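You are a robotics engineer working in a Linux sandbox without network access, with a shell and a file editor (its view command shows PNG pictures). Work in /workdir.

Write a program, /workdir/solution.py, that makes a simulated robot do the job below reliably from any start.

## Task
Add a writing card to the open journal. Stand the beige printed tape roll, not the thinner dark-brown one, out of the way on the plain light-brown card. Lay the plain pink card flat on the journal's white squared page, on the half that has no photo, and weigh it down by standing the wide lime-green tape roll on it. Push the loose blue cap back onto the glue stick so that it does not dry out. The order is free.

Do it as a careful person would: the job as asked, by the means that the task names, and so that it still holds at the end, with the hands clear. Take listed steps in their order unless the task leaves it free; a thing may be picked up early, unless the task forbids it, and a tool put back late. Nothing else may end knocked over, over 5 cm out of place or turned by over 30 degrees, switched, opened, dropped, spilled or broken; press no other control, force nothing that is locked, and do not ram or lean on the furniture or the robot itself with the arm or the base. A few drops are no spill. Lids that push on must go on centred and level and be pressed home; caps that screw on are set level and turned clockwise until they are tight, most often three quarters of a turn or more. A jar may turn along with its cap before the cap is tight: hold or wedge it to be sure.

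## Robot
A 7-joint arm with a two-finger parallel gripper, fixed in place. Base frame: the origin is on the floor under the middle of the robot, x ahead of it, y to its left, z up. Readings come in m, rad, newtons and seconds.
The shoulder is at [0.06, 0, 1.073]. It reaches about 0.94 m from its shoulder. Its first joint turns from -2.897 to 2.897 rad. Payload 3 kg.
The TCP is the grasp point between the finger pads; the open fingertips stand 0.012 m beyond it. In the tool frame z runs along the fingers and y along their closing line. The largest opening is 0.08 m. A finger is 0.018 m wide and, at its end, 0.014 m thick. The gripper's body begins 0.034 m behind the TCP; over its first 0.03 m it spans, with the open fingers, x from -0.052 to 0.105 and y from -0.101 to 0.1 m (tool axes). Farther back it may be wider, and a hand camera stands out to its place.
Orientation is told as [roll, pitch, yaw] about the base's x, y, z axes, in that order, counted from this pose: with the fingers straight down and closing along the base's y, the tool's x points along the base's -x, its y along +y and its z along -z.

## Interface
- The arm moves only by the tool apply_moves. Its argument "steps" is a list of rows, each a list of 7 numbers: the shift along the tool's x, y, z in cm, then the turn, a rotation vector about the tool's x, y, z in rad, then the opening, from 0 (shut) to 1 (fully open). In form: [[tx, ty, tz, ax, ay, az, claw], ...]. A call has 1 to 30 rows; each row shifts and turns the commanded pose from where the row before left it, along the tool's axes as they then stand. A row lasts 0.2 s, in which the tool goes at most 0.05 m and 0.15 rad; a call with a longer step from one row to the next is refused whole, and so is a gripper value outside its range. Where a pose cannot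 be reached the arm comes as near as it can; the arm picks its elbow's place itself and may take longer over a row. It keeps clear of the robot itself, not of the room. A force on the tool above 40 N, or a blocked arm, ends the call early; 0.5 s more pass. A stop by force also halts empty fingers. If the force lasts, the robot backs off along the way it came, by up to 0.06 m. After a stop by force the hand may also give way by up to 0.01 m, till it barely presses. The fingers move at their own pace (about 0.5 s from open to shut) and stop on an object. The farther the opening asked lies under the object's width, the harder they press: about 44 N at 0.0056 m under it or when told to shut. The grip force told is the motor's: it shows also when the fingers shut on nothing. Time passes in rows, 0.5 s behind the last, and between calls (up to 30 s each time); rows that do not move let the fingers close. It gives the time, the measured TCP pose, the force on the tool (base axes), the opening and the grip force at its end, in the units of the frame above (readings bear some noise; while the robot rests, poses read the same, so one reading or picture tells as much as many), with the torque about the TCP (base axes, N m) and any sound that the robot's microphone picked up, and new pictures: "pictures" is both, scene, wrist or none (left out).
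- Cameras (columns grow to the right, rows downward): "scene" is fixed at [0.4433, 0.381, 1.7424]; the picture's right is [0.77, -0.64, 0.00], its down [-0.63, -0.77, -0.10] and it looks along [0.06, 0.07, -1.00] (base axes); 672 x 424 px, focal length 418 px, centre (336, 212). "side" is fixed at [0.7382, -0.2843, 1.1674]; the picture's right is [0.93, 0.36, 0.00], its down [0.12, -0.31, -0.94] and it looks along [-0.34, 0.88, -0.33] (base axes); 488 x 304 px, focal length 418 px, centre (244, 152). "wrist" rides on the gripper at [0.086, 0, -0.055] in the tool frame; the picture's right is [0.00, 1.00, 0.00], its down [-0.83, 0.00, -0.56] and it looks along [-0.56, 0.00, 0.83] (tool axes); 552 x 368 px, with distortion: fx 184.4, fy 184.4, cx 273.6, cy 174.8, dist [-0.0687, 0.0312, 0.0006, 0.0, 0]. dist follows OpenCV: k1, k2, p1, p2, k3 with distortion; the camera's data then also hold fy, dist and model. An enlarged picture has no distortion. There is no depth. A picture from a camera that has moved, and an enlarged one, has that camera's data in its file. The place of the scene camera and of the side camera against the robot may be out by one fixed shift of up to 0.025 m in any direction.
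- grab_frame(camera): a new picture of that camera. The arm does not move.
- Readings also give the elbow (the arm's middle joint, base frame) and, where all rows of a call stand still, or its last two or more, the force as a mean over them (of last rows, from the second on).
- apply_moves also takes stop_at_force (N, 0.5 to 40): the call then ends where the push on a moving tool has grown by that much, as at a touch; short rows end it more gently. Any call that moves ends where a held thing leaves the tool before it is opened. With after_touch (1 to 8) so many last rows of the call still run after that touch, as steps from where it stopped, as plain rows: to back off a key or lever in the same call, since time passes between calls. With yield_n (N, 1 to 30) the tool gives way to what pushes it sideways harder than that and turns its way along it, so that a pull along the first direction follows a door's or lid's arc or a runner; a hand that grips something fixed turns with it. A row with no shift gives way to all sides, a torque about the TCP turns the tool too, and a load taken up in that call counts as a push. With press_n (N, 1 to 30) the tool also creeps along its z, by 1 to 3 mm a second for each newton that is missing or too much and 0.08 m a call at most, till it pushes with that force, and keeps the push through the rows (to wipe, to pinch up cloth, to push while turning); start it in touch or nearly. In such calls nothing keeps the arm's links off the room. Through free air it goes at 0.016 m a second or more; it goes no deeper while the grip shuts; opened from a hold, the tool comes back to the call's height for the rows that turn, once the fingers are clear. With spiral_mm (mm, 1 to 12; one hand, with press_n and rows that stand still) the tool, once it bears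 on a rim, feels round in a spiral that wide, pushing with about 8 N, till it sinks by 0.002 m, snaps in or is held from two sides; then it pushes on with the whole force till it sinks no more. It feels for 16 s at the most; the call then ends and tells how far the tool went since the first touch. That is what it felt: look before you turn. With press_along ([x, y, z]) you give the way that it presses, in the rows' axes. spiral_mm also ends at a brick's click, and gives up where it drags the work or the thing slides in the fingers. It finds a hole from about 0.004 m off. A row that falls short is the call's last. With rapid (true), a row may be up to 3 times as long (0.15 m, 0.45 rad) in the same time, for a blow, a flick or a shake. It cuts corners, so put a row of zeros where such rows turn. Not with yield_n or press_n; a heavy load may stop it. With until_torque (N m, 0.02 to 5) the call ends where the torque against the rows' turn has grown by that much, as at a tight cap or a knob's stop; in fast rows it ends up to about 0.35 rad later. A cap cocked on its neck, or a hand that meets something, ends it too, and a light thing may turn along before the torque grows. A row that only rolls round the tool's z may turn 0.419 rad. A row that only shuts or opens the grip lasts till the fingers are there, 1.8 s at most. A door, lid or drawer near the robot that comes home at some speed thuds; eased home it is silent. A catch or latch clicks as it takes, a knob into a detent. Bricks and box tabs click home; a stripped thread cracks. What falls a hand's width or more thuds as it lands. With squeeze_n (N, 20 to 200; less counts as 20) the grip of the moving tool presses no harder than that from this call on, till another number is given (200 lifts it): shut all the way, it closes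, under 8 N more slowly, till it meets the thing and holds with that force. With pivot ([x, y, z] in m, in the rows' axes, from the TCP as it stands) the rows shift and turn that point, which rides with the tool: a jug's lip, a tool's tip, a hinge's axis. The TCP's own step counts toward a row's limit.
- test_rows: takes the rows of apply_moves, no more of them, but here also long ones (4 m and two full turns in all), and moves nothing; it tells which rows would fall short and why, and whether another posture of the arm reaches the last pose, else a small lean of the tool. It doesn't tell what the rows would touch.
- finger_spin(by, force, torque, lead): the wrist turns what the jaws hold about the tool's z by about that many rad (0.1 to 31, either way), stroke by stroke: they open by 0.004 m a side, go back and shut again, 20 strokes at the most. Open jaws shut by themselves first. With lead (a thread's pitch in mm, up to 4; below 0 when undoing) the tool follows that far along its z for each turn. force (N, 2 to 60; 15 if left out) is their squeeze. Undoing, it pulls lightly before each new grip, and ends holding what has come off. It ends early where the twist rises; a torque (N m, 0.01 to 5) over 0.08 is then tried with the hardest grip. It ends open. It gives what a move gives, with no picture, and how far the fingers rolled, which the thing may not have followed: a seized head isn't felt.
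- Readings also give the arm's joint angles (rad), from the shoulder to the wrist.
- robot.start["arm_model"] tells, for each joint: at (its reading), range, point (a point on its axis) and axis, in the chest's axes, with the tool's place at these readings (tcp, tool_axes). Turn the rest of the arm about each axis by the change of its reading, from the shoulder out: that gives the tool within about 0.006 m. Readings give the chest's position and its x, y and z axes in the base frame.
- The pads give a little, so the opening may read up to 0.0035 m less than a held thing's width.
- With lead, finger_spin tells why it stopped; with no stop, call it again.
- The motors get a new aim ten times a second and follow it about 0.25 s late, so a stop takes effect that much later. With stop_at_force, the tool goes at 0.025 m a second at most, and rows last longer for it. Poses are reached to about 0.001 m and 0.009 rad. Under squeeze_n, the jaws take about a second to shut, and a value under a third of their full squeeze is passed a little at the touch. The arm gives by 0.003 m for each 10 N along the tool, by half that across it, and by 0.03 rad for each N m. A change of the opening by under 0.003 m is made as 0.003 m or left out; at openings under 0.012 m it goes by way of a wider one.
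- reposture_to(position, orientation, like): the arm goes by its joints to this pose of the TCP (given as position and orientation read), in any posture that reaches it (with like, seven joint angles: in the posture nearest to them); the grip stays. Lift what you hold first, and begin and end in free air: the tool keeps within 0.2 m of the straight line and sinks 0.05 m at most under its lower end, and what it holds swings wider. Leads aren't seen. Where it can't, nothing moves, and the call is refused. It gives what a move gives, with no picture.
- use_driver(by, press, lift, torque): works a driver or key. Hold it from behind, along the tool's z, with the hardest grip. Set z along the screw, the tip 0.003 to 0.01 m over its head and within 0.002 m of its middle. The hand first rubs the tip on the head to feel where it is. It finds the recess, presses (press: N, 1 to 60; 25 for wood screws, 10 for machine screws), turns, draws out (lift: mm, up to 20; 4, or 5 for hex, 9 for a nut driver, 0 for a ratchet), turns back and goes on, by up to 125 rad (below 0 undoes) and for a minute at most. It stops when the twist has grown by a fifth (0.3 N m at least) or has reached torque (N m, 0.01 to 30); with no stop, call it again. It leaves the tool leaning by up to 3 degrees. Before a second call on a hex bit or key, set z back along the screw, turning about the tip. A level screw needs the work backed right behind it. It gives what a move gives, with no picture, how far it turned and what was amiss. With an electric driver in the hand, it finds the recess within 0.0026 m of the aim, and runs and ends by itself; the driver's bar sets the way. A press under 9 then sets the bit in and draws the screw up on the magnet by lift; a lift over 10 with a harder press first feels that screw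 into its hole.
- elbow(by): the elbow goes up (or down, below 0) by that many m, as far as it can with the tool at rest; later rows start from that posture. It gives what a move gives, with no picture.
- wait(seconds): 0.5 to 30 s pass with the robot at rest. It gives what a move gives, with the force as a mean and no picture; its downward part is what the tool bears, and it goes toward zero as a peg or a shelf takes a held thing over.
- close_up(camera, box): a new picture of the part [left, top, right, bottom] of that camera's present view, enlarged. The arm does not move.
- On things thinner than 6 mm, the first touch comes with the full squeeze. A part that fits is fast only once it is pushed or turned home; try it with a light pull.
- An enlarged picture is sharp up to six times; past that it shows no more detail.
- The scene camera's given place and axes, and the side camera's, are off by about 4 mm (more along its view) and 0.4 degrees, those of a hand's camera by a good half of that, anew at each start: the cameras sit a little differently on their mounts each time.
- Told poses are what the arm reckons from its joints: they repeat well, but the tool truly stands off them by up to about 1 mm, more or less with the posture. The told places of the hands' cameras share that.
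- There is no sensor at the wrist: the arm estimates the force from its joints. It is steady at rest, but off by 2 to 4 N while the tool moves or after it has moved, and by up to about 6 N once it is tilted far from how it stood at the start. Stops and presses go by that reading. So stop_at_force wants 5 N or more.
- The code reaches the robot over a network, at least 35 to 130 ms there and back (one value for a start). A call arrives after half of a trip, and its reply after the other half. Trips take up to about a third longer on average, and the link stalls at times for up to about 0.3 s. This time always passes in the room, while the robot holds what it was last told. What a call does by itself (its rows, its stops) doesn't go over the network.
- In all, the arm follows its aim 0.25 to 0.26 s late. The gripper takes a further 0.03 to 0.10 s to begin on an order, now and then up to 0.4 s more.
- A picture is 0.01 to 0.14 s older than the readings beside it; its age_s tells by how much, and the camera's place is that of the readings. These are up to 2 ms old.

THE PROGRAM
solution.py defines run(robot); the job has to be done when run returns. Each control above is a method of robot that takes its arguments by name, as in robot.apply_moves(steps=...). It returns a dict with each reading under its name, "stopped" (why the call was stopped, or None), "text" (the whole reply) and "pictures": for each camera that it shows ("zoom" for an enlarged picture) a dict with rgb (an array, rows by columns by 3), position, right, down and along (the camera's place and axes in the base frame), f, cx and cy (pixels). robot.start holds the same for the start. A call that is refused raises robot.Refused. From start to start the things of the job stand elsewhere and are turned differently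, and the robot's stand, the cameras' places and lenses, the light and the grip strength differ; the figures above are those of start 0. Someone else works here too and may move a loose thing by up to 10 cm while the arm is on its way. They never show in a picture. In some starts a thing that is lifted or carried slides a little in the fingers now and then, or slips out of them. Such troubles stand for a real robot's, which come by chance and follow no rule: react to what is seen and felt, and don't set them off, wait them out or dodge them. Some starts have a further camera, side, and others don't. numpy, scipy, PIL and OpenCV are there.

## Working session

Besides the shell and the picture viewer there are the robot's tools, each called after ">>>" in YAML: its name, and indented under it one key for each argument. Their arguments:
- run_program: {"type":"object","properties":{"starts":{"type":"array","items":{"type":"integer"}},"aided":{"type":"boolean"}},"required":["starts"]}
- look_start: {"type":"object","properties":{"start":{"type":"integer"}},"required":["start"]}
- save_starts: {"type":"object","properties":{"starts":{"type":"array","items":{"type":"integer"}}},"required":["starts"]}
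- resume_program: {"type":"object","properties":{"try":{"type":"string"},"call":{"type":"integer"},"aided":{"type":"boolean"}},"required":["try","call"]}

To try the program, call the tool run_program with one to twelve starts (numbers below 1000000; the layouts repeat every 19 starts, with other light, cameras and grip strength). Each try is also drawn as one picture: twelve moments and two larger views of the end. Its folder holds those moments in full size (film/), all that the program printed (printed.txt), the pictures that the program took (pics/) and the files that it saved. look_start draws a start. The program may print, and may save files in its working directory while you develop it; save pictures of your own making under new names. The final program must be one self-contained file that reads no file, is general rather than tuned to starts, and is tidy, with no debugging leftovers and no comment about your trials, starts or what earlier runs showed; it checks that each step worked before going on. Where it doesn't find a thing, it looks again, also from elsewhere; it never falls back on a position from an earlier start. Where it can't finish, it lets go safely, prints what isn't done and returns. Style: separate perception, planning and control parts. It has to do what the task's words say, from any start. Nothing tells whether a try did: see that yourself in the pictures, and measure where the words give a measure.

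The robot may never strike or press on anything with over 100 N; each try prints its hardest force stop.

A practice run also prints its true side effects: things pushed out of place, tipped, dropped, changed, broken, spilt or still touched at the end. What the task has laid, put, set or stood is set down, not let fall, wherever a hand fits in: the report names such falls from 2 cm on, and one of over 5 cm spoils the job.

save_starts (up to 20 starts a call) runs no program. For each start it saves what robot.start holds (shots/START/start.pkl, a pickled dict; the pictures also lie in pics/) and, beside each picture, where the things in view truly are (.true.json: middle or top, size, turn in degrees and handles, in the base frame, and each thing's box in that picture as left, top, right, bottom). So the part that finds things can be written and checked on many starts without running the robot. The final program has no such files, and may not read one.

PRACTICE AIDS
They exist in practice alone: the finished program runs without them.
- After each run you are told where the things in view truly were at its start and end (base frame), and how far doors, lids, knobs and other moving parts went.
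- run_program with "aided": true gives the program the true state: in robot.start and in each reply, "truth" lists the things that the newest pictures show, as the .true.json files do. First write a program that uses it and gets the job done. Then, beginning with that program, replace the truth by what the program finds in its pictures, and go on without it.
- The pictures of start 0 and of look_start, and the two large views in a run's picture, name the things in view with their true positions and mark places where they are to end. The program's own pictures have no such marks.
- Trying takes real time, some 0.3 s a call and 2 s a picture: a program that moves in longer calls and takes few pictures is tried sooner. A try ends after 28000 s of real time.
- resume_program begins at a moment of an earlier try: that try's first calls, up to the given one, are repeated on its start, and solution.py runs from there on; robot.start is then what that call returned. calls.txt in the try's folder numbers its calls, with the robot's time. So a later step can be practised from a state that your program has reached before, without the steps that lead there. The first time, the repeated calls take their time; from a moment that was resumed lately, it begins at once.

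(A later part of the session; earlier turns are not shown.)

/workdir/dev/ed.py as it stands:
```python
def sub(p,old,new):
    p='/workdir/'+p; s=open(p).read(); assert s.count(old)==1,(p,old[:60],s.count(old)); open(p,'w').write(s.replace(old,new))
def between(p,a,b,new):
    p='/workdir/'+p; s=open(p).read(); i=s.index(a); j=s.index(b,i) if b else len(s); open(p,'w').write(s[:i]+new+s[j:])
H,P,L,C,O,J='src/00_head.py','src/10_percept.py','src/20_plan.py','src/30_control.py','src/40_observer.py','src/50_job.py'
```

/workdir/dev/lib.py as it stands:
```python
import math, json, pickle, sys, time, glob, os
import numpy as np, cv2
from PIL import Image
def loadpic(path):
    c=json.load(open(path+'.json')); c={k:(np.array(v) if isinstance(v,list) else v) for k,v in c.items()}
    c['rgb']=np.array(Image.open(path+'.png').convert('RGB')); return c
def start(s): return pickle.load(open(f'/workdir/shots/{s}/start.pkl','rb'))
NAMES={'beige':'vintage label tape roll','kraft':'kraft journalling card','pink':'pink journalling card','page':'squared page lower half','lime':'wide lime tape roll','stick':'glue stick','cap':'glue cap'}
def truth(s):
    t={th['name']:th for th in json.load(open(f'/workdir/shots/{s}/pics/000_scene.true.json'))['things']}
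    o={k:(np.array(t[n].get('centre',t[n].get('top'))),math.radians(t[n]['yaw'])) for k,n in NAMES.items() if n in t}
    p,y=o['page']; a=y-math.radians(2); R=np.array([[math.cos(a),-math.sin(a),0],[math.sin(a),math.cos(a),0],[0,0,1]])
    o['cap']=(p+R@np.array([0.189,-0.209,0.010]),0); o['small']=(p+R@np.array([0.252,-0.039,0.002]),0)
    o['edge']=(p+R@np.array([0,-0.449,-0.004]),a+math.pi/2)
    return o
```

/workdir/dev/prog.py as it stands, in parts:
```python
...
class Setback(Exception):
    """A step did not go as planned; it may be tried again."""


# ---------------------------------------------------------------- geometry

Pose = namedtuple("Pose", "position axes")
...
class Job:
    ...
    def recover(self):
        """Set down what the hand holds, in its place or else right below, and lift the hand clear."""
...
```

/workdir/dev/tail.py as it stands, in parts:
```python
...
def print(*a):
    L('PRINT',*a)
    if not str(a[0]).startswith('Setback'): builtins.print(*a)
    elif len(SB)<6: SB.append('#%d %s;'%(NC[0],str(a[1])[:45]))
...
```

```bash
cd /workdir && cat src/40_observer.py
```

```text
# ---------------------------------------------------------------- looking about

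Look = namedtuple("Look", "size height sure")   # a thing's radius and middle height; the score that confirms it
LOOKS = {"pink card": Look(0.064, 0, 0.2), "brown card": Look(0.064, 0, 0.2), "page": Look(0.13, 0, 0.25),
         "beige roll": Look(0.03, 0.012, 0.25), "lime roll": Look(0.035, 0.016, 0.25), "cap": Look(0.02, 0.014, 0.4),
         "glue stick": Look(0.04, 0.04, 0.3), "capped stick": Look(0.045, 0.046, 0.3)}
HEADROOM = 0.11                         # over the desk, the hand travels above all that stands within reach
REACH = 0.93
LOOKOUTS = [(offset, 0.68) for offset in (0.0, -0.4, -0.8, -1.2, 0.4, 0.8, 1.2)] \
    + [(offset, 0.45) for offset in (1.1, 0.55, 0.0, -0.55, -1.1)]      # bearing from the journal's, and radius


class Observer:
    """Points the cameras at things, and remembers where each was last seen."""

    def __init__(self, arm):
        self.arm, self.model = arm, arm.model
        self.pictures = arm.robot.start["pictures"]
        self.lens, self.lens_pose = View(self.pictures["wrist"]), arm.pose
        self.camera_error = np.zeros(3)         # of the wrist camera's told place, in the tool's axes
        self.desk = DESK_HEIGHT
        self.edge = find_desk_edge(View(self.pictures["scene"]), self.desk)
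        self.places = {}

    def on_desk(self, points):
        return ((points - self.edge.point) @ self.edge.inward > -0.04) \
            & (np.linalg.norm((points - self.model.shoulder)[..., :2], axis=-1) < REACH)

    def ground(self, point):
        """The point below this one on the desk, or on the journal."""
        page = self.places.get("page")
        local = page and ((point - page.position) @ turn(page.yaw * UP))[:2]
        on_journal = page and np.all((local > JOURNAL[0]) & (local < JOURNAL[1]))
        return at_height(point, self.desk + (PAGE_HEIGHT if on_journal else 0))

    def hover(self, pose):
        self.arm.travel(pose, self.desk + HEADROOM)

    def wrist_view(self, target=None, radius=0.0, held=None):
        """A picture from the hand, enlarged round a target if one is given."""
        pose, box, size = self.arm.pose, None, np.array([self.lens.width, self.lens.height])
        if target is not None:
            local = (ball(target, radius) - pose.position) @ pose.axes
            pixels = np.clip(self.lens.project(self.lens_pose.position + local @ self.lens_pose.axes.T), 0, size)
            extent = size * max(np.max(np.ptp(pixels, axis=0) / size), 1 / 6)
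            if extent[0] < 0.9 * size[0]:
                corner = np.clip((pixels.min(0) + pixels.max(0) - extent) / 2, 0, size - extent)
                box = [int(value) for value in (*corner, *(corner + extent))]
        return View(self.arm.picture("wrist", box), pose.axes @ self.camera_error,
                    hand_blockers(pose, self.arm.width, held))

    def recognise(self, view, name, near, radius, expected=None):
        """The thing's exact place in a close view, or None. Where it is expected, its outline alone will do."""
        fits = []
        if expected:
            sighting, share = refine(view, name, expected)
            if share > 0.7:
                return sighting
            fits.append((share if share > 0.5 else 0, sighting))
        ground = at_height(near, self.desk) if name == "page" else self.ground(near)
        for rough in find_shape(view, SHAPES[name], ground, radius, self.on_desk):
            away = heading(bearing(rough.position - view.origin))
            for shift in (0.0, -0.005, 0.005):
                if rough.score > LOOKS[name].sure and all(share < 0.7 for share, _ in fits):
                    fits.append(refine(view, name, rough._replace(position=rough.position + shift * away))[::-1])
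        share, sighting = max(fits, key=lambda fit: fit[0], default=(0, None))
        return sighting if share > 0.3 else None

    def glance(self, name, near=None, radius=0.02, held=None):
        """Look for a thing near a place, by default its last one, without moving; None if it is not there."""
        expected = self.places[name] if near is None else None
        near = expected.position if expected else near
        view = self.wrist_view(near + LOOKS[name].height * UP, LOOKS[name].size + radius + 0.015, held)
        sighting = self.recognise(view, name, near, radius, expected)
        if sighting:
            self.places[name] = sighting
        return sighting

    def inspect(self, name, guess):
        """Go and look for a thing from above a place, and follow it if it lies off to one side."""
        for _ in range(3):
            back = LOOKS[name].height * heading(self.model.azimuth(guess))      # the flank of a tall thing has to show
            pose = self.model.viewpoint(at_height(guess - back, self.desk), 0.15)
            if pose is None:
                return None
            self.hover(pose)
            sighting = self.glance(name, guess, 0.035) or self.glance(name, guess, 0.13)
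            if sighting is None or gap(sighting.position, guess) < 0.03:
                return sighting
            guess = sighting.position
        return None

    def wide_views(self, name):
        """Pictures of the whole desk: from the fixed cameras, then from the hand at one lookout after another."""
        fixed = [camera for camera in ("scene", "side") if camera in self.pictures]
        if name.endswith("stick"):
            fixed.reverse()
        if name not in self.places:
            yield from (View(self.pictures[camera]) for camera in fixed)
        yield from (View(self.arm.picture(camera)) for camera in fixed)
        page = self.places.get("page")
        middle = self.model.azimuth(page.position) if page else bearing(self.edge.inward)
        for offset, radius in LOOKOUTS:
            target = at_height(self.model.shoulder + (radius + 0.1) * heading(middle + offset), self.desk)
            if (target - self.edge.point) @ self.edge.inward > -0.1:
                self.hover(self.model.from_polar([radius, middle + offset, self.desk + 0.2, 0, 0, -0.1]))
                yield self.wrist_view(target, 0.2)
                if radius == LOOKOUTS[0][1]:
                    yield View(self.arm.picture("scene"))

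    def guesses(self, name):
        if name in self.places:
            yield self.places[name].position
        for view in self.wide_views(name):
            for sighting in find_shape(view, SHAPES[name], at_height(self.model.shoulder, self.desk), REACH,
                                       self.on_desk, 2):
                if sighting.score > 0.6 * LOOKS[name].sure:
                    yield sighting.position

    def locate(self, name):
        """Look at a thing from close by; if it is not where it was, search the desk for it."""
        tried = []
        for guess in self.guesses(name):
            if all(gap(guess, other) > 0.025 for other in tried):
                tried.append(guess)
                sighting = self.inspect(name, guess)
                if sighting:
                    return sighting
        self.places.pop(name, None)
        raise Setback(f"the {name} is nowhere to be seen")

    def cap_mouth(self):
        """The direction in which the open end of the cap points."""
        cap = self.places["cap"]
        if cap.lying:
            poses = [Pose(cap.position + 0.07 * UP, leaning(cap.yaw + flip, tilt))
                     for tilt in (0.0, 0.2, -0.2) for flip in (0, math.pi)]
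            self.hover(next(filter(self.model.reaches, poses), poses[0]))
        view = self.wrist_view(cap.position + LOOKS["cap"].height * UP, 0.04)
        seen = self.recognise(view, "cap", cap.position, 0.02, cap)
        if seen is None or seen.lying != cap.lying:
            raise Setback("the cap has moved")
        return cap_frame(seen).axes[:, 2] * (1 if shows_bore(view, seen) else -1)

    def measure_edge(self, near):
        """Take a close look at the desk's edge beside a place."""
        inside = (near - self.edge.point) @ self.edge.inward
        for depth in (0.13, 0.17):
            pose = self.model.viewpoint(at_height(near + (depth - inside) * self.edge.inward, self.desk), 0.2)
            if pose is None:
                continue
            self.hover(pose)
            edge = self.edge._replace(point=at_height(self.edge.point, self.desk))
            edge, share = fit_desk_edge(self.wrist_view(), edge, near, 0.2)
            if share > 0.35:
                self.edge = edge
                return
        raise Setback("the desk's edge is not to be made out")

    def clutter_map(self):
        """A function that rates points from 0, bare desk as the hand now sees it, to 1."""
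        view = self.wrist_view()
        covered = view.clear * (1 - np.maximum(view.colour("desk"), cv2.dilate(view.colour("pink"), np.ones((5, 5)))))
        return lambda points: view.read(covered, view.project(points)) \
            * ((points - self.edge.point) @ self.edge.inward > 0.01)

    def calibrate_camera(self, name):
        """Find how far the wrist camera sits off its told place, from a card seen with the hand twisted three ways."""
        card = self.locate(name)
        equations, measured = [], []
        for twist in (-1.5, 0.05, 1.6):
            self.hover(Pose(card.position + 0.14 * UP, leaning(self.model.azimuth(card.position) + twist)))
            view = self.wrist_view(card.position, 0.1)
            seen = self.recognise(view, name, card.position, 0.02)
            if seen is None:
                raise Setback(f"the {name} has moved")
            measured.append(fit_card(view, seen, view.red, free_height=True)[0].position)
            equations.append(np.hstack([np.eye(2), -self.arm.pose.axes[:2, :2]]))
        equations, targets = np.vstack(equations), np.array(measured)[:, :2].ravel()
        solution = np.linalg.lstsq(equations, targets, rcond=None)[0]
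        if np.abs(equations @ solution - targets).max() > 0.001 or np.abs(solution[2:]).max() > 0.012:
            raise Setback(f"the {name} has moved")
        self.camera_error[:2] += solution[2:]
        self.desk = np.mean(measured, 0)[2]
        self.places[name] = card._replace(position=at_height(solution, self.desk))

    def correct_height(self, felt):
        """The desk was felt at this height; what the wrist camera made of it was off by the difference."""
        self.camera_error[2] -= felt - self.desk
        self.places = {name: s._replace(position=s.position + (felt - self.desk) * UP) for name, s in self.places.items()}
        self.edge = self.edge._replace(point=at_height(self.edge.point, felt))
        self.desk = felt
```

```bash
cd /workdir && cat src/50_job.py
```

```text
# ---------------------------------------------------------------- the job

Goal = namedtuple("Goal", "words is_done do needs")
Hold = namedtuple("Hold", "height opening squeeze")     # the TCP over the thing's foot; the opening to take it with
HOLDS = {"beige roll": Hold(0.019, 0.08, 30), "lime roll": Hold(0.025, 0.08, 30), "cap": Hold(0.02, 0.055, 40)}
CARRY_HEIGHT = 0.03                     # of a carried thing over the desk, where nothing is in its way
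ATTEMPTS = 5


class Job:
    def __init__(self, robot):
        self.arm = Arm(robot)
        self.eye = Observer(self.arm)
        self.model = self.arm.model
        self.put_back = None            # sets down what is in the hand
        self.grip_error = 0.0           # by how much it is held higher than planned
        self.lime_home = None
        self.cap_handled = False        # since then it may have fallen on its head
        self.bad_grips = {name: [] for name in HOLDS}
        self.bad_grabs = []

    def run(self):
        beige = Goal("stand the beige tape roll on the light-brown card",
                     lambda: self.stands_on_card("beige roll", "brown card"),
                     lambda: self.stand_on_card("beige roll", "brown card"), None)
        card = Goal("lay the pink card on the free half of the page", self.card_is_laid, self.lay_card, None)
        lime = Goal("stand the lime tape roll on the pink card",
                    lambda: self.stands_on_card("lime roll", "pink card"),
                    lambda: self.stand_on_card("lime roll", "pink card"), card)
        cap = Goal("push the cap onto the glue stick", self.stick_is_capped, self.cap_stick, None)
        undone = goals = [beige, card, lime, cap]
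        self.prepare()
        for _ in range(3):
            failed = []
            for goal in undone:
                if goal.needs in failed or not self.attempt(lambda: self.achieve(goal)):
                    failed.append(goal)
            undone = [goal for goal in goals if not self.attempt(goal.is_done, 2)]
            if not undone:
                break
        self.attempt(self.stand_clear, 2)
        for goal in undone:
            print("Not done:", goal.words)
        if not undone:
            print("All done.")

    def attempt(self, action, attempts=ATTEMPTS):
        """What the action returns; after a setback the hand is freed and the action is tried again."""
        for _ in range(attempts):
            try:
                return action()
            except Setback as setback:
                print("Setback:", setback)
                self.recover()
        return None

    @staticmethod
    def achieve(goal):
        if not goal.is_done():
            goal.do()
            if not goal.is_done():
                raise Setback(f"the try to {goal.words} did not work out")
        return True

    def recover(self):
        """Set down what the hand holds, in its place or else right below, and lift the hand clear."""
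        for step in (self.put_back, self.lower_load):
            if self.arm.holding:
                self.try_once(step)
        self.try_once(lambda: self.arm.open(max(self.arm.opening, min(self.arm.width + 0.01, MAX_OPENING), 0.04)))
        self.try_once(self.stand_clear)
        self.try_once(self.straighten)

    @staticmethod
    def try_once(action):
        try:
            action()
        except Setback as setback:
            print("Setback:", setback)

    def lower_load(self):
        self.arm.ease(Pose(at_height(self.arm.pose.position, self.eye.desk + FINGERTIP), self.arm.pose.axes))

    def stand_clear(self):
        pose = self.arm.pose
        rise = self.eye.desk + HEADROOM + 0.03 + depth_below(pose.axes, hand_boxes(MAX_OPENING)) - pose.position[2]
        if rise > 0:
            self.arm.shift(rise * UP, step=0.02)

    def straighten(self):
        """If the arm has wound itself up, lift the hand well clear and bring the arm into a plain posture."""
        joints, pose = self.arm.reading["joint angles"], self.arm.pose
        if abs(joints[2]) + abs(joints[4]) > 1.0:
            self.try_once(lambda: self.arm.go(Pose(at_height(pose.position, self.eye.desk + 0.25), pose.axes)))
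            plain = self.model.from_polar([0.55, self.model.azimuth(pose.position), self.eye.desk + 0.28, 0, 0, 0])
            self.arm.reposture(plain, self.model.plain_posture(plain))

    def obstacles(self, *without):
        return obstacle_points(self.eye.places, without)

    def mind_stick(self, *places):
        """The glue stick is easily knocked over: before low work near it, see that it still stands where it did."""
        for name in ("glue stick", "capped stick"):
            stick = self.eye.places.get(name)
            if stick and any(gap(stick.position, place.position) < 0.3 for place in places):
                self.try_once(lambda: self.eye.locate(name))

    # -- getting ready

    def prepare(self):
        self.attempt(lambda: self.eye.calibrate_camera("pink card"))
        for name in ("brown card", "page", "beige roll", "lime roll", "cap", "glue stick"):
            self.attempt(lambda: self.eye.locate(name), 1)
        self.attempt(self.feel_desk)

    def feel_desk(self):
        card = self.eye.locate("pink card")
        descent = plan_descent(self.model, card.position + FINGERTIP * UP, 0.0, 0.03, self.obstacles("pink card"))
        if descent is None:
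            raise Setback("the hand has no room to touch the desk")
        self.arm.opening = 0.03
        self.eye.hover(raised(descent[1], 0.05))
        self.touch(descent[1], 0.012)
        self.eye.correct_height(self.arm.pose.position[2] - FINGERTIP)
        self.stand_clear()

    def touch(self, pose, doubt):
        """Bring the fingertips lightly down on a surface, whose height is known within a doubt."""
        self.arm.approach(raised(pose, doubt))
        if not self.arm.ease(raised(pose, -doubt)):
            raise Setback("the fingers met no ground")

    # -- standing things

    def plan_move(self, name, target, *around_target):
        """Poses to take a cylinder and to stand it on a point."""
        hold, source = HOLDS[name], self.eye.places[name].position
        flat = ("page", "pink card", "brown card")
        return plan_transfer(self.model, source + hold.height * UP, target + hold.height * UP, hold.opening,
                             self.obstacles(name, *flat), self.obstacles(name, *flat, *around_target),
                             self.bad_grips[name])

    def take(self, name, pose):
        """Grip a cylinder, looking at it from above and again from between the fingers."""
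        hold, cylinder, known = HOLDS[name], CYLINDERS[name], self.eye.places[name]
        self.arm.opening = hold.opening
        self.eye.hover(raised(pose, cylinder.height + 0.015))
        try:
            for _ in range(2):
                seen = self.eye.glance(name)
                if seen is None or seen.lying != known.lying or gap(seen.position, pose.position) > 0.006:
                    raise Setback(f"the {name} has moved")
                pose = Pose(at_height(seen.position, pose.position[2]), pose.axes)
                self.arm.approach(pose)
            self.arm.shut(hold.squeeze)
            if abs(self.arm.width - 2 * cylinder.radius) > 0.004:
                self.arm.open(hold.opening)
                raise Setback(f"the fingers missed the {name}")
        except Setback:
            self.bad_grips[name].append(pose.axes)
            raise
        self.grip_error = self.arm.pose.position[2] - pose.position[2]
        self.put_back = lambda: self.set_down(name, pose)

    def carry(self, name, pose):
        """Bring the held cylinder over a pose, as low as is free."""
        hold, cylinder = HOLDS[name], CYLINDERS[name]
        reach = cylinder.radius + 0.01
        boxes = hand_boxes(2 * cylinder.radius) + [((-reach, -reach, -0.01), (reach, reach, hold.height))]
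        lowest = max(self.eye.desk + CARRY_HEIGHT + hold.height, pose.position[2] + 0.02)
        poses = plan_carry(self.model, self.arm.pose, pose, boxes, self.obstacles(name), lowest)
        self.arm.go(poses[0], step=0.015)
        self.arm.go(*poses[1:])
        if self.arm.width < 2 * cylinder.radius - 0.008:
            self.arm.holding = False
            raise Setback(f"the {name} slipped out of the fingers")

    def set_down(self, name, pose):
        if gap(self.arm.pose.position, pose.position) > 0.015:
            self.carry(name, pose)
        self.arm.go(Pose(at_height(pose.position, self.arm.pose.position[2]), pose.axes))
        if not self.arm.feel(raised(pose, 0.018)):
            self.arm.ease(raised(pose, self.grip_error - 0.0005))
        self.arm.open(HOLDS[name].opening)
        self.eye.places[name] = Sighting(pose.position - HOLDS[name].height * UP, 0.0, 0.0)
        self.arm.shift(0.04 * UP, step=0.015)

    def stand_on_card(self, name, card_name):
        card = self.eye.locate(card_name)
        self.mind_stick(card, self.eye.places[name])
        roll = self.eye.locate(name)
        if name == "lime roll" and self.lime_home is None:
            self.lime_home = roll.position
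        take, put = self.plan_move(name, card.position)
        self.take(name, take)
        self.carry(name, put)
        seen = self.eye.glance(card_name, held=CYLINDERS[name])
        if seen is None or gap(seen.position, card.position) > 0.012:
            raise Setback(f"the {card_name} has moved")
        self.set_down(name, Pose(seen.position + HOLDS[name].height * UP, put.axes))

    def stands_on_card(self, name, card_name):
        roll = self.eye.locate(name)
        card = self.eye.places.get(card_name)
        if card is None or gap(card.position, roll.position) > 0.03:
            return False
        card = self.eye.glance(card_name) or self.eye.locate(card_name)
        offset = np.abs((roll.position - card.position) @ turn(card.yaw * UP))[:2]
        return bool(np.all(offset + CYLINDERS[name].radius < [CARD_LENGTH / 2, CARD_WIDTH / 2]))

    # -- the pink card

    def card_is_laid(self):
        card = self.eye.locate("pink card")
        page = self.eye.places.get("page")
        if page and gap(card.position, page.position) < 0.05:
            page = self.eye.glance("page") or page
        return page is not None and lies_at(card, card_place(page), 0.01)

    def lay_card(self):
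        page = self.eye.locate("page")
        beige, lime = (self.eye.places.get(name) for name in ("beige roll", "lime roll"))
        if beige and gap(beige.position, page.position) < 0.09:
            raise Setback("the beige roll is still on the page")
        if self.lime_home is not None and lime and gap(lime.position, page.position) < 0.09:
            self.eye.locate("lime roll")
            take, put = self.plan_move("lime roll", self.lime_home)
            self.take("lime roll", take)
            self.set_down("lime roll", put)
        if gap(self.eye.places["pink card"].position, page.position) > 0.05:
            self.put_card_down(*self.pinch_card(self.bring_card_to_edge()))
        goal = card_place(self.eye.places["page"])
        self.slide_card([goal], lambda card: lies_at(card, goal, 0.008) or gap(card.position, goal.position) > 0.06,
                        "page")

    def slide_card(self, goals, outcome, *under):
        """Slide the card towards one of the goals, stroke by stroke, till outcome(card) has something to return."""
        edge = self.eye.edge
        card = self.eye.locate("pink card")
        for _ in range(15):
            result = outcome(card)
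            if result:
                return result
            obstacles = self.obstacles("pink card", *under)
            clutter = (lambda points: np.zeros(1)) if under else self.eye.clutter_map()
            strokes = plan_slide(self.model, card, goals, edge, obstacles, clutter) \
                or plan_slide(self.model, card, roomy_goals(card, edge, obstacles), edge, obstacles, clutter)
            if strokes is None:
                raise Setback("there is no free way to slide the pink card")
            self.stroke_card(strokes[0], 0.002 if under else 0.003)
            card = self.eye.glance("pink card") or self.eye.locate("pink card")
        raise Setback("the pink card does not follow the fingers")

    def stroke_card(self, stroke, depth):
        first, last = stroke_poses(stroke)
        self.arm.opening = stroke.grip.opening
        self.eye.hover(raised(first, 0.035))
        seen = self.eye.glance("pink card")
        if seen and gap(seen.position, stroke.start) < 0.005:
            self.touch(first, 0.006)
            self.arm.rub(last, depth)
            done = np.clip(gap(self.arm.pose.position, first.position) / gap(last.position, first.position), 0, 1)
            place = stroke.start + done * (stroke.end - stroke.start)
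            self.eye.places["pink card"] = Sighting(place[:3], place[3], 0.0)
        self.stand_clear()

    def bring_card_to_edge(self):
        """Slide the card till one end overhangs the desk where the hand can get at it."""
        card = self.eye.places["pink card"]
        nearest = min(edge_goals(self.model, self.eye.edge, self.bad_grabs), default=card,
                      key=lambda goal: gap(goal.position, card.position))
        self.mind_stick(card, nearest)
        self.eye.measure_edge(nearest.position)
        edge = self.eye.edge
        return self.slide_card(edge_goals(self.model, edge, self.bad_grabs),
                               lambda card: overhangs(card, edge) and plan_grab(self.model, edge, card.position, self.bad_grabs))

    def pinch_card(self, grab):
        """Take the overhanging card by its faces and lift it; returns the hand's side and the card's free length."""
        arm, edge = self.arm, self.eye.edge
        card = self.eye.places["pink card"]
        yaw = bearing(edge.inward) + wrap(card.yaw - bearing(edge.inward), math.pi)
        forward, axes = heading(yaw), pitched(yaw, 0, grab.side)
        length = ((card.position - edge.point) @ edge.inward + 0.009 + FINGERTIP) + CARD_LENGTH / 2
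        pinch = Pose(card.position + (CARD_LENGTH / 2 - length) * forward + 0.0005 * UP, axes)
        before = Pose(pinch.position - 0.05 * forward, axes)
        arm.opening = 0.04
        self.eye.hover(Pose(before.position + 0.22 * UP, leaning(self.model.azimuth(before.position))))
        try:
            arm.reposture(raised(before, 0.22), grab.joints)
            arm.go(raised(before, 0.07))
            seen = self.eye.glance("pink card")
            if seen and gap(seen.position, card.position) < 0.005:
                arm.go(before, step=0.02)
                arm.approach(pinch)
                arm.shut(40)
        except Setback:
            self.bad_grabs.append(card.position)
            arm.go(Pose(at_height(before.position, arm.pose.position[2]), arm.pose.axes), step=0.01)
            raise
        if not arm.holding:
            raise Setback("the pink card has moved")
        self.put_back = lambda: self.put_card_down(grab.side, length)
        arm.go(raised(pinch, 0.02), step=0.007)
        arm.go(Pose(pinch.position + 0.045 * UP + 0.02 * forward, pitched(yaw, 0.25, grab.side)),
               Pose(pinch.position + 0.095 * UP + 0.03 * forward, pitched(yaw, LAY_PITCH, grab.side)), step=0.015)
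        if self.eye.glance("pink card", card.position):
            arm.holding = False
            raise Setback("the fingers missed the pink card")
        return grab.side, length

    def put_card_down(self, side, length):
        arm, page = self.arm, self.eye.places["page"]
        boxes = hand_boxes(0) + [((-CARD_WIDTH / 2, 0, 0), (CARD_WIDTH / 2, 0, length))]
        for _ in range(3):
            place = card_place(page)
            poses = plan_lay(place, side, length)
            route = plan_carry(self.model, arm.pose, poses[0], boxes, self.obstacles("pink card"),
                               poses[0].position[2] + CARRY_HEIGHT)
            arm.go(route[0], step=0.015)
            arm.go(*route[1:])
            page = self.eye.glance("page", radius=0.11) or page
            if lies_at(card_place(page), place, 0.008):
                break
        if not arm.feel(raised(poses[0], 0.008)):
            arm.ease(poses[0])
        arm.open(MAX_OPENING, 6)
        arm.go(*poses[1:], step=0.003, turn_step=0.04)
        self.eye.places["pink card"] = place
        arm.shift(0.04 * UP, step=0.015)

    # -- the glue stick

    def stick_is_capped(self):
        stick = self.eye.places.get("capped stick")
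        return bool(stick and self.eye.inspect("capped stick", stick.position))

    def cap_stick(self):
        arm, eye = self.arm, self.eye
        stick = eye.locate("glue stick")
        eye.places.pop("capped stick", None)
        if eye.locate("cap").lying or self.cap_handled:
            self.right_cap()
        take, put = self.plan_move("cap", stick.position + STICK_SHOULDER * UP, "glue stick")
        self.take("cap", take)
        self.cap_handled = True
        self.carry("cap", raised(put, 0.015))
        for offset in (0.0, 0.0015, -0.0015, 0.003, -0.003):
            home = self.centre_cap(raised(put, 0.028), offset)
            arm.feel(raised(home, -0.003), step=0.0015)
            if arm.pose.position[2] < home.position[2] + 0.007:
                break
            arm.shift(0.015 * UP, step=0.005)
        else:
            raise Setback("the cap catches on the stick's tip")
        arm.press_home()
        arm.open(HOLDS["cap"].opening)
        eye.places["capped stick"] = eye.places.pop("glue stick")
        del eye.places["cap"]
        arm.shift(0.04 * UP, step=0.01)

    def right_cap(self):
        """If the cap, which the hand is looking at, has fallen over, stand it on its open end again."""
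        for _ in range(6):
            clutter, mouth = self.eye.clutter_map(), self.eye.cap_mouth()
            if mouth[2] < -0.5:
                return
            take, put = plan_righting(self.model, self.eye.places["cap"], mouth, HOLDS["cap"], self.eye.edge,
                                      self.obstacles("cap", "pink card", "brown card"), clutter)
            self.cap_handled = True
            self.take("cap", take)
            self.carry("cap", put)
            self.set_down("cap", put)
            self.straighten()
            self.eye.locate("cap")
        raise Setback("the cap does not come to stand")

    def centre_cap(self, pose, offset):
        """Bring the held cap over the stick, but for an offset along the camera's view; returns its pose at home."""
        arm, eye = self.arm, self.eye
        arm.go(pose, step=0.01)
        level = turn(bearing(pose.axes[:, 1]) * UP - math.pi / 2 * UP)
        for _ in range(6):
            cap, share = fit_held_cap(eye.wrist_view(arm.pose.position - 0.008 * UP, 0.03),
                                      Pose(arm.pose.position - (HOLDS["cap"].height + self.grip_error) * UP, level))
            stick = eye.glance("glue stick", held=Cylinder(0.008, 0.02))
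            if stick is None or share < 0.3:
                raise Setback("the cap and the glue stick are not to be seen together")
            miss = stick.position + STICK_SHOULDER * UP + offset * level[:, 0] - cap
            if math.hypot(*miss[:2]) < 0.0012:
                return Pose(arm.pose.position + miss, pose.axes)
            arm.go(Pose(arm.pose.position + miss * [1, 1, 0], pose.axes), step=0.005)
        raise Setback("the cap does not come to rest over the glue stick")


def run(robot):
    Job(robot).run()
```

```bash
cd /workdir && cat dev/tail.py dev/y5.py build.sh; cat runs/032_start234/calls.txt | tail -12; ls runs/032_start234 runs/032_start234/film
```

```text
# ======== dev harness (not part of the final program)
import json, pickle, time, traceback, builtins
TN={'beige roll':'vintage label tape roll','brown card':'kraft journalling card','pink card':'pink journalling card','page':'squared page lower half','lime roll':'wide lime tape roll','glue stick':'glue stick','capped stick':'glue stick','cap':'glue cap'}
LOG=open('log.txt','w'); TRUTH={}; VIEWS=[]
def L(*a): LOG.write(' '.join(str(x) for x in a)+'\n'); LOG.flush()
np.set_printoptions(precision=4,suppress=True,linewidth=200)
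SB=[]; JOB=[]
def print(*a):
    L('PRINT',*a)
    if not str(a[0]).startswith('Setback'): builtins.print(*a)
    elif len(SB)<6: SB.append('#%d %s;'%(NC[0],str(a[1])[:45]))
_ji=Job.__init__
NOSIDE=True
def ji(self,robot):
    JOB.append(self); _ji(self,robot)
    if NOSIDE: self.eye.pictures={k:v for k,v in self.eye.pictures.items() if k!='side'}
Job.__init__=ji
_call=Arm.call; NC=[0]
def call(self,control,**kw):
    r=_call(self,control,**kw); NC[0]+=1
    for th in r.get('truth') or []:
        if th['name'] in TN.values():
            o=TRUTH.get(th['name']); c=th.get('centre',th.get('top'))
            if o and (np.linalg.norm(np.subtract(c,o.get('centre',o.get('top'))))>0.0025 or abs(th.get('tilt',0)-o.get('tilt',0))>1): L('   TRUE',th['name'][:9],c,th['yaw'],th.get('tilt'))
            TRUTH[th['name']]=th
    if 'position' in r: L('  #%d'%NC[0],control[:5],len(kw.get('steps',[])),{k:v for k,v in kw.items() if k in('press_n','stop_at_force','squeeze_n')} or '','t',r['clock'],r['position'],'F',r['contact_force'],'w',r['grip_width'],'q%.1f,%.1f'%(r['joint angles'][2],r['joint angles'][4]),(r['stopped'] or '')[:100])
    else: VIEWS.append(dict(call=NC[0],pic=list(r['pictures'].values())[0],pose=tuple(self.pose),width=self.width,truth=dict(TRUTH)))
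    return r
Arm.call=call
_rec=Observer.recognise
def recognise(self,view,name,near,radius,expected=None):
    s=_rec(self,view,name,near,radius,expected); t=TRUTH.get(TN[name]); VIEWS[-1].update(name=name,near=near,radius=radius,error=self.camera_error.copy())
    if s is None:
        f=find_shape(view,SHAPES[name],self.ground(near),radius,self.on_desk); L('  #%d'%NC[0],'SEE',name,'None r',radius,f and round(f[0].score,2))
    else: L('  #%d'%NC[0],'SEE',name,s.position,round(math.degrees(s.yaw),1),'score %.2f'%s.score,'LYING' if s.lying else '','' if not t else 'err %s'%((s.position-t.get('centre',t.get('top')))[:2]*1000).round(1))
    return s
Observer.recognise=recognise
def traced(cls,n,show=None):
    f=getattr(cls,n)
    def g(self,*a,**k):
        L(n,*[x for x in a if isinstance(x,str)]); r=f(self,*a,**k)
        if show: L('  ->',show(self,r))
        return r
    setattr(cls,n,g)
for n in 'take carry set_down slide_card pinch_card put_card_down cap_stick recover'.split(): traced(Job,n)
traced(Job,'plan_move',lambda s,r:[s.model.to_polar(p).round(2) for p in r]); traced(Job,'centre_cap',lambda s,r:r.position)
traced(Observer,'locate'); traced(Observer,'calibrate_camera',lambda s,r:(s.camera_error,s.desk)); traced(Observer,'correct_height',lambda s,r:(s.camera_error,s.desk))
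traced(Observer,'measure_edge',lambda s,r:(s.edge.point@s.edge.inward,math.degrees(bearing(s.edge.inward))))
_fc=fit_held_cap
def fit_held_cap(view,frame):
    p,sh=_fc(view,frame)
    t=TRUTH.get('glue cap'); L('  held cap',(p-frame.position)@frame.axes*1000,'share %.2f'%sh,t and ('err',(p+0.014*UP-t['centre'])*1000,t['tilt']))
    return p,sh
_ps=plan_slide
def plan_slide(model,*a):
    t0=time.process_time(); s=_ps(model,*a); s and L('  slide',len(s),s[0].start,s[0].end,np.round(s[0].grip,2),round(time.process_time()-t0,1)); return s
_run=run
def run(robot):
    t0=time.time()
    try: _run(robot)
    except Exception: L(traceback.format_exc()); builtins.print(traceback.format_exc()[-600:])
    P=JOB[0].eye.places
    try:
        R=turn(P['page'].yaw*UP); f=lambda a,b:((P[a].position-P[b].position)@R*1000)[:2].round(1)
        builtins.print('card',f('pink card','page'),round(math.degrees(wrap(P['pink card'].yaw-P['page'].yaw,math.pi))),'lime',f('lime roll','pink card'),'beige',f('beige roll','brown card'),'|',*SB)
    except KeyError: builtins.print(*SB)
    L('real',time.time()-t0,'cpu',time.process_time()); pickle.dump(VIEWS,open('views.pkl','wb'))
_sb=shows_bore
def shows_bore(view,cap):
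    r=_sb(view,cap); VIEWS[-1].update(cap=tuple(cap),state=STATE[0]); L('  bore',r,STATE[0]); return r
STATE=['up']
def _run(robot):
    job=Job(robot); eye=job.eye; arm=job.arm; m=job.model
    job.attempt(lambda: eye.calibrate_camera("pink card"))
    for name in ("brown card","page","glue stick"): job.attempt(lambda: eye.locate(name),1)
    job.attempt(job.feel_desk)
    cap=eye.locate('cap'); eye.cap_mouth()
    ob=lambda:job.obstacles('cap','pink card','brown card')
    def move(mouth):
        cl=eye.clutter_map(); cap=eye.places['cap']; seen=eye.cap_mouth(); eye.places['cap']=cap
        take,put=plan_righting(m,cap,mouth,HOLDS['cap'],eye.edge,ob(),cl)
        L('PLAN',m.to_polar(take),m.to_polar(put),'mouth',mouth,'seen',seen)
        builtins.print('ok' if seen@mouth>0.7 else 'WRONG',end=' ')
        job.take('cap',take); job.carry('cap',put); job.set_down('cap',put); job.straighten(); eye.locate('cap')
        return put.axes@take.axes.T@mouth
    def snap(v):
        if abs(v[2])>0.7: return UP*np.sign(v[2])
        c=eye.places['cap']; h=heading(c.yaw); return h*np.sign(h@v)
    mouth=-UP
    try:
        for i in range(9):
            c=eye.places['cap']; STATE[0]=tuple(mouth)
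            if c.lying and i<4:     # turn the closed end down
                cl=eye.clutter_map(); seen=eye.cap_mouth(); builtins.print('ok' if seen@mouth>0.7 else 'WRONG',end=' ')
                take,put=plan_righting(m,c,-mouth,HOLDS['cap'],eye.edge,ob(),cl)
                L('PLAN',m.to_polar(take),m.to_polar(put))
                job.take('cap',take); job.carry('cap',put); job.set_down('cap',put); job.straighten(); eye.locate('cap'); mouth=put.axes@take.axes.T@mouth
            else: mouth=move(mouth)
            mouth=snap(mouth); builtins.print(mouth.round(1),eye.places['cap'].lying,end='; ')
            if i>3 and mouth[2]<-0.5: break
        STATE[0]=tuple(mouth); builtins.print(eye.cap_mouth())
    except Setback as e: builtins.print('SB',e)
#!/bin/bash
# build.sh [dev]: concatenate src/*.py into solution.py (dev adds the logging harness)
cd /workdir; python3 - "$1" <<'P'
import glob,sys
s='\n\n\n'.join(open(f).read().strip('\n') for f in sorted(glob.glob('src/*.py')))+'\n'
open('dev/prog.py','w').write(s)
if sys.argv[1]=='dev': s+=open('dev/tail.py').read()
open('solution.py','w').write(s); compile(s,'solution.py','exec'); print(s.count('\n'),'lines')
P
27 44.9 s close_up
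28 46.3 s close_up
29 47.9 s grab_frame
30 48.0 s close_up
31 54.7 s apply_moves
32 55.7 s apply_moves
33 55.8 s close_up
34 58.6 s apply_moves
35 58.7 s close_up
36 59.5 s apply_moves
37 60.5 s apply_moves
38 61.7 s apply_moves
runs/032_start234:
calls.txt
film
film.png
log.txt
pics
printed.txt
solution.py
views.pkl

runs/032_start234/film:
00_0s.png
01_6s.png
02_12s.png
03_20s.png
04_27s.png
05_32s.png
06_32s.png
07_38s.png
08_45s.png
09_55s.png
10_60s.png
11_62s.png
```

View /workdir/runs/032_start234/film.png

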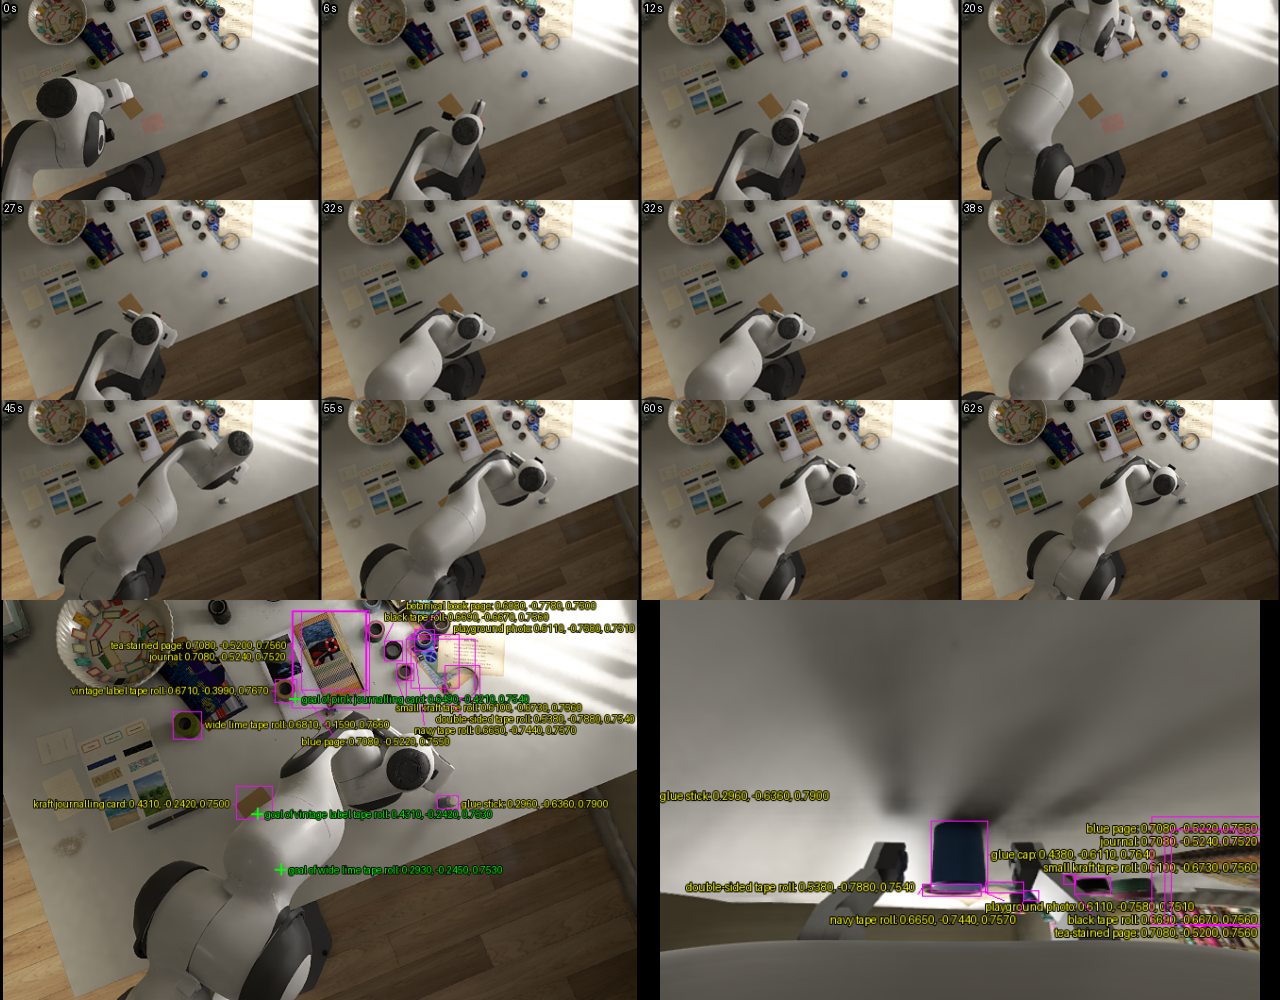

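```bash
cd /workdir/dev && python3 v.py 032_start234 33 35 2>&1 | tail -3; cat v.py | head -30
```

```text
"""v.py run calls... : show the views of a run; with -c colour maps"""
from lib import *
from prog import *
def views(run): return {e['call']:e for e in pickle.load(open(glob.glob(f'/workdir/runs/{run}*')[0]+'/views.pkl','rb'))}
def mk(e,held=None): 
    P=Pose(*e['pose']); return View(e['pic'],P.axes@e.get('error',np.zeros(3)),hand_blockers(P,e['width'],held))
if __name__=='__main__':
    a=sys.argv[1:]; cols=[x[2:] for x in a if x.startswith('-c')]; a=[x for x in a if not x.startswith('-c')]
    V=views(a[0]); ims=[]
    for c in a[1:]:
        e=V[int(c)]; im=cv2.resize(e['pic']['rgb'],(480,320),interpolation=cv2.INTER_AREA); cv2.putText(im,c+' '+e.get('name',''),(3,14),0,0.5,(255,255,0),1); ims.append(im)
        for k in cols:
            v=mk(e); ch=[v.colour(n)*(0.4+0.6*v.clear) for n in k.split(',')]; ch+=[0*ch[0]]*(3-len(ch)); ims.append(cv2.resize((np.dstack(ch)*255).astype(np.uint8),(480,320)))
    n=4 if len(ims)>3 else len(ims)
    while len(ims)%n: ims.append(0*ims[0])
    Image.fromarray(np.vstack([np.hstack(ims[i:i+n]) for i in range(0,len(ims),n)])).save('/workdir/view/out.png')
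```

```bash
cd /workdir && PYTHONPATH=dev python3 - <<'E'
from ed import *
sub(H,'''    """A step did not go as planned; it may be tried again."""
''','''    """A step did not go as planned; it may be tried again."""


SETBACKS = (Setback, LookupError, ValueError)       # also a thing that was never seen, or a fit that fails
''')
sub(J,'''            except Setback as setback:
                print("Setback:", setback)
                self.recover()''','''            except SETBACKS as setback:
                print("Setback:", setback)
                self.recover()''')
sub(J,'''        except Setback as setback:
            print("Setback:", setback)

    def lower_load''','''        except SETBACKS as setback:
            print("Setback:", setback)

    def lower_load''')
E
./build.sh dev
```

```text
1749 lines
```

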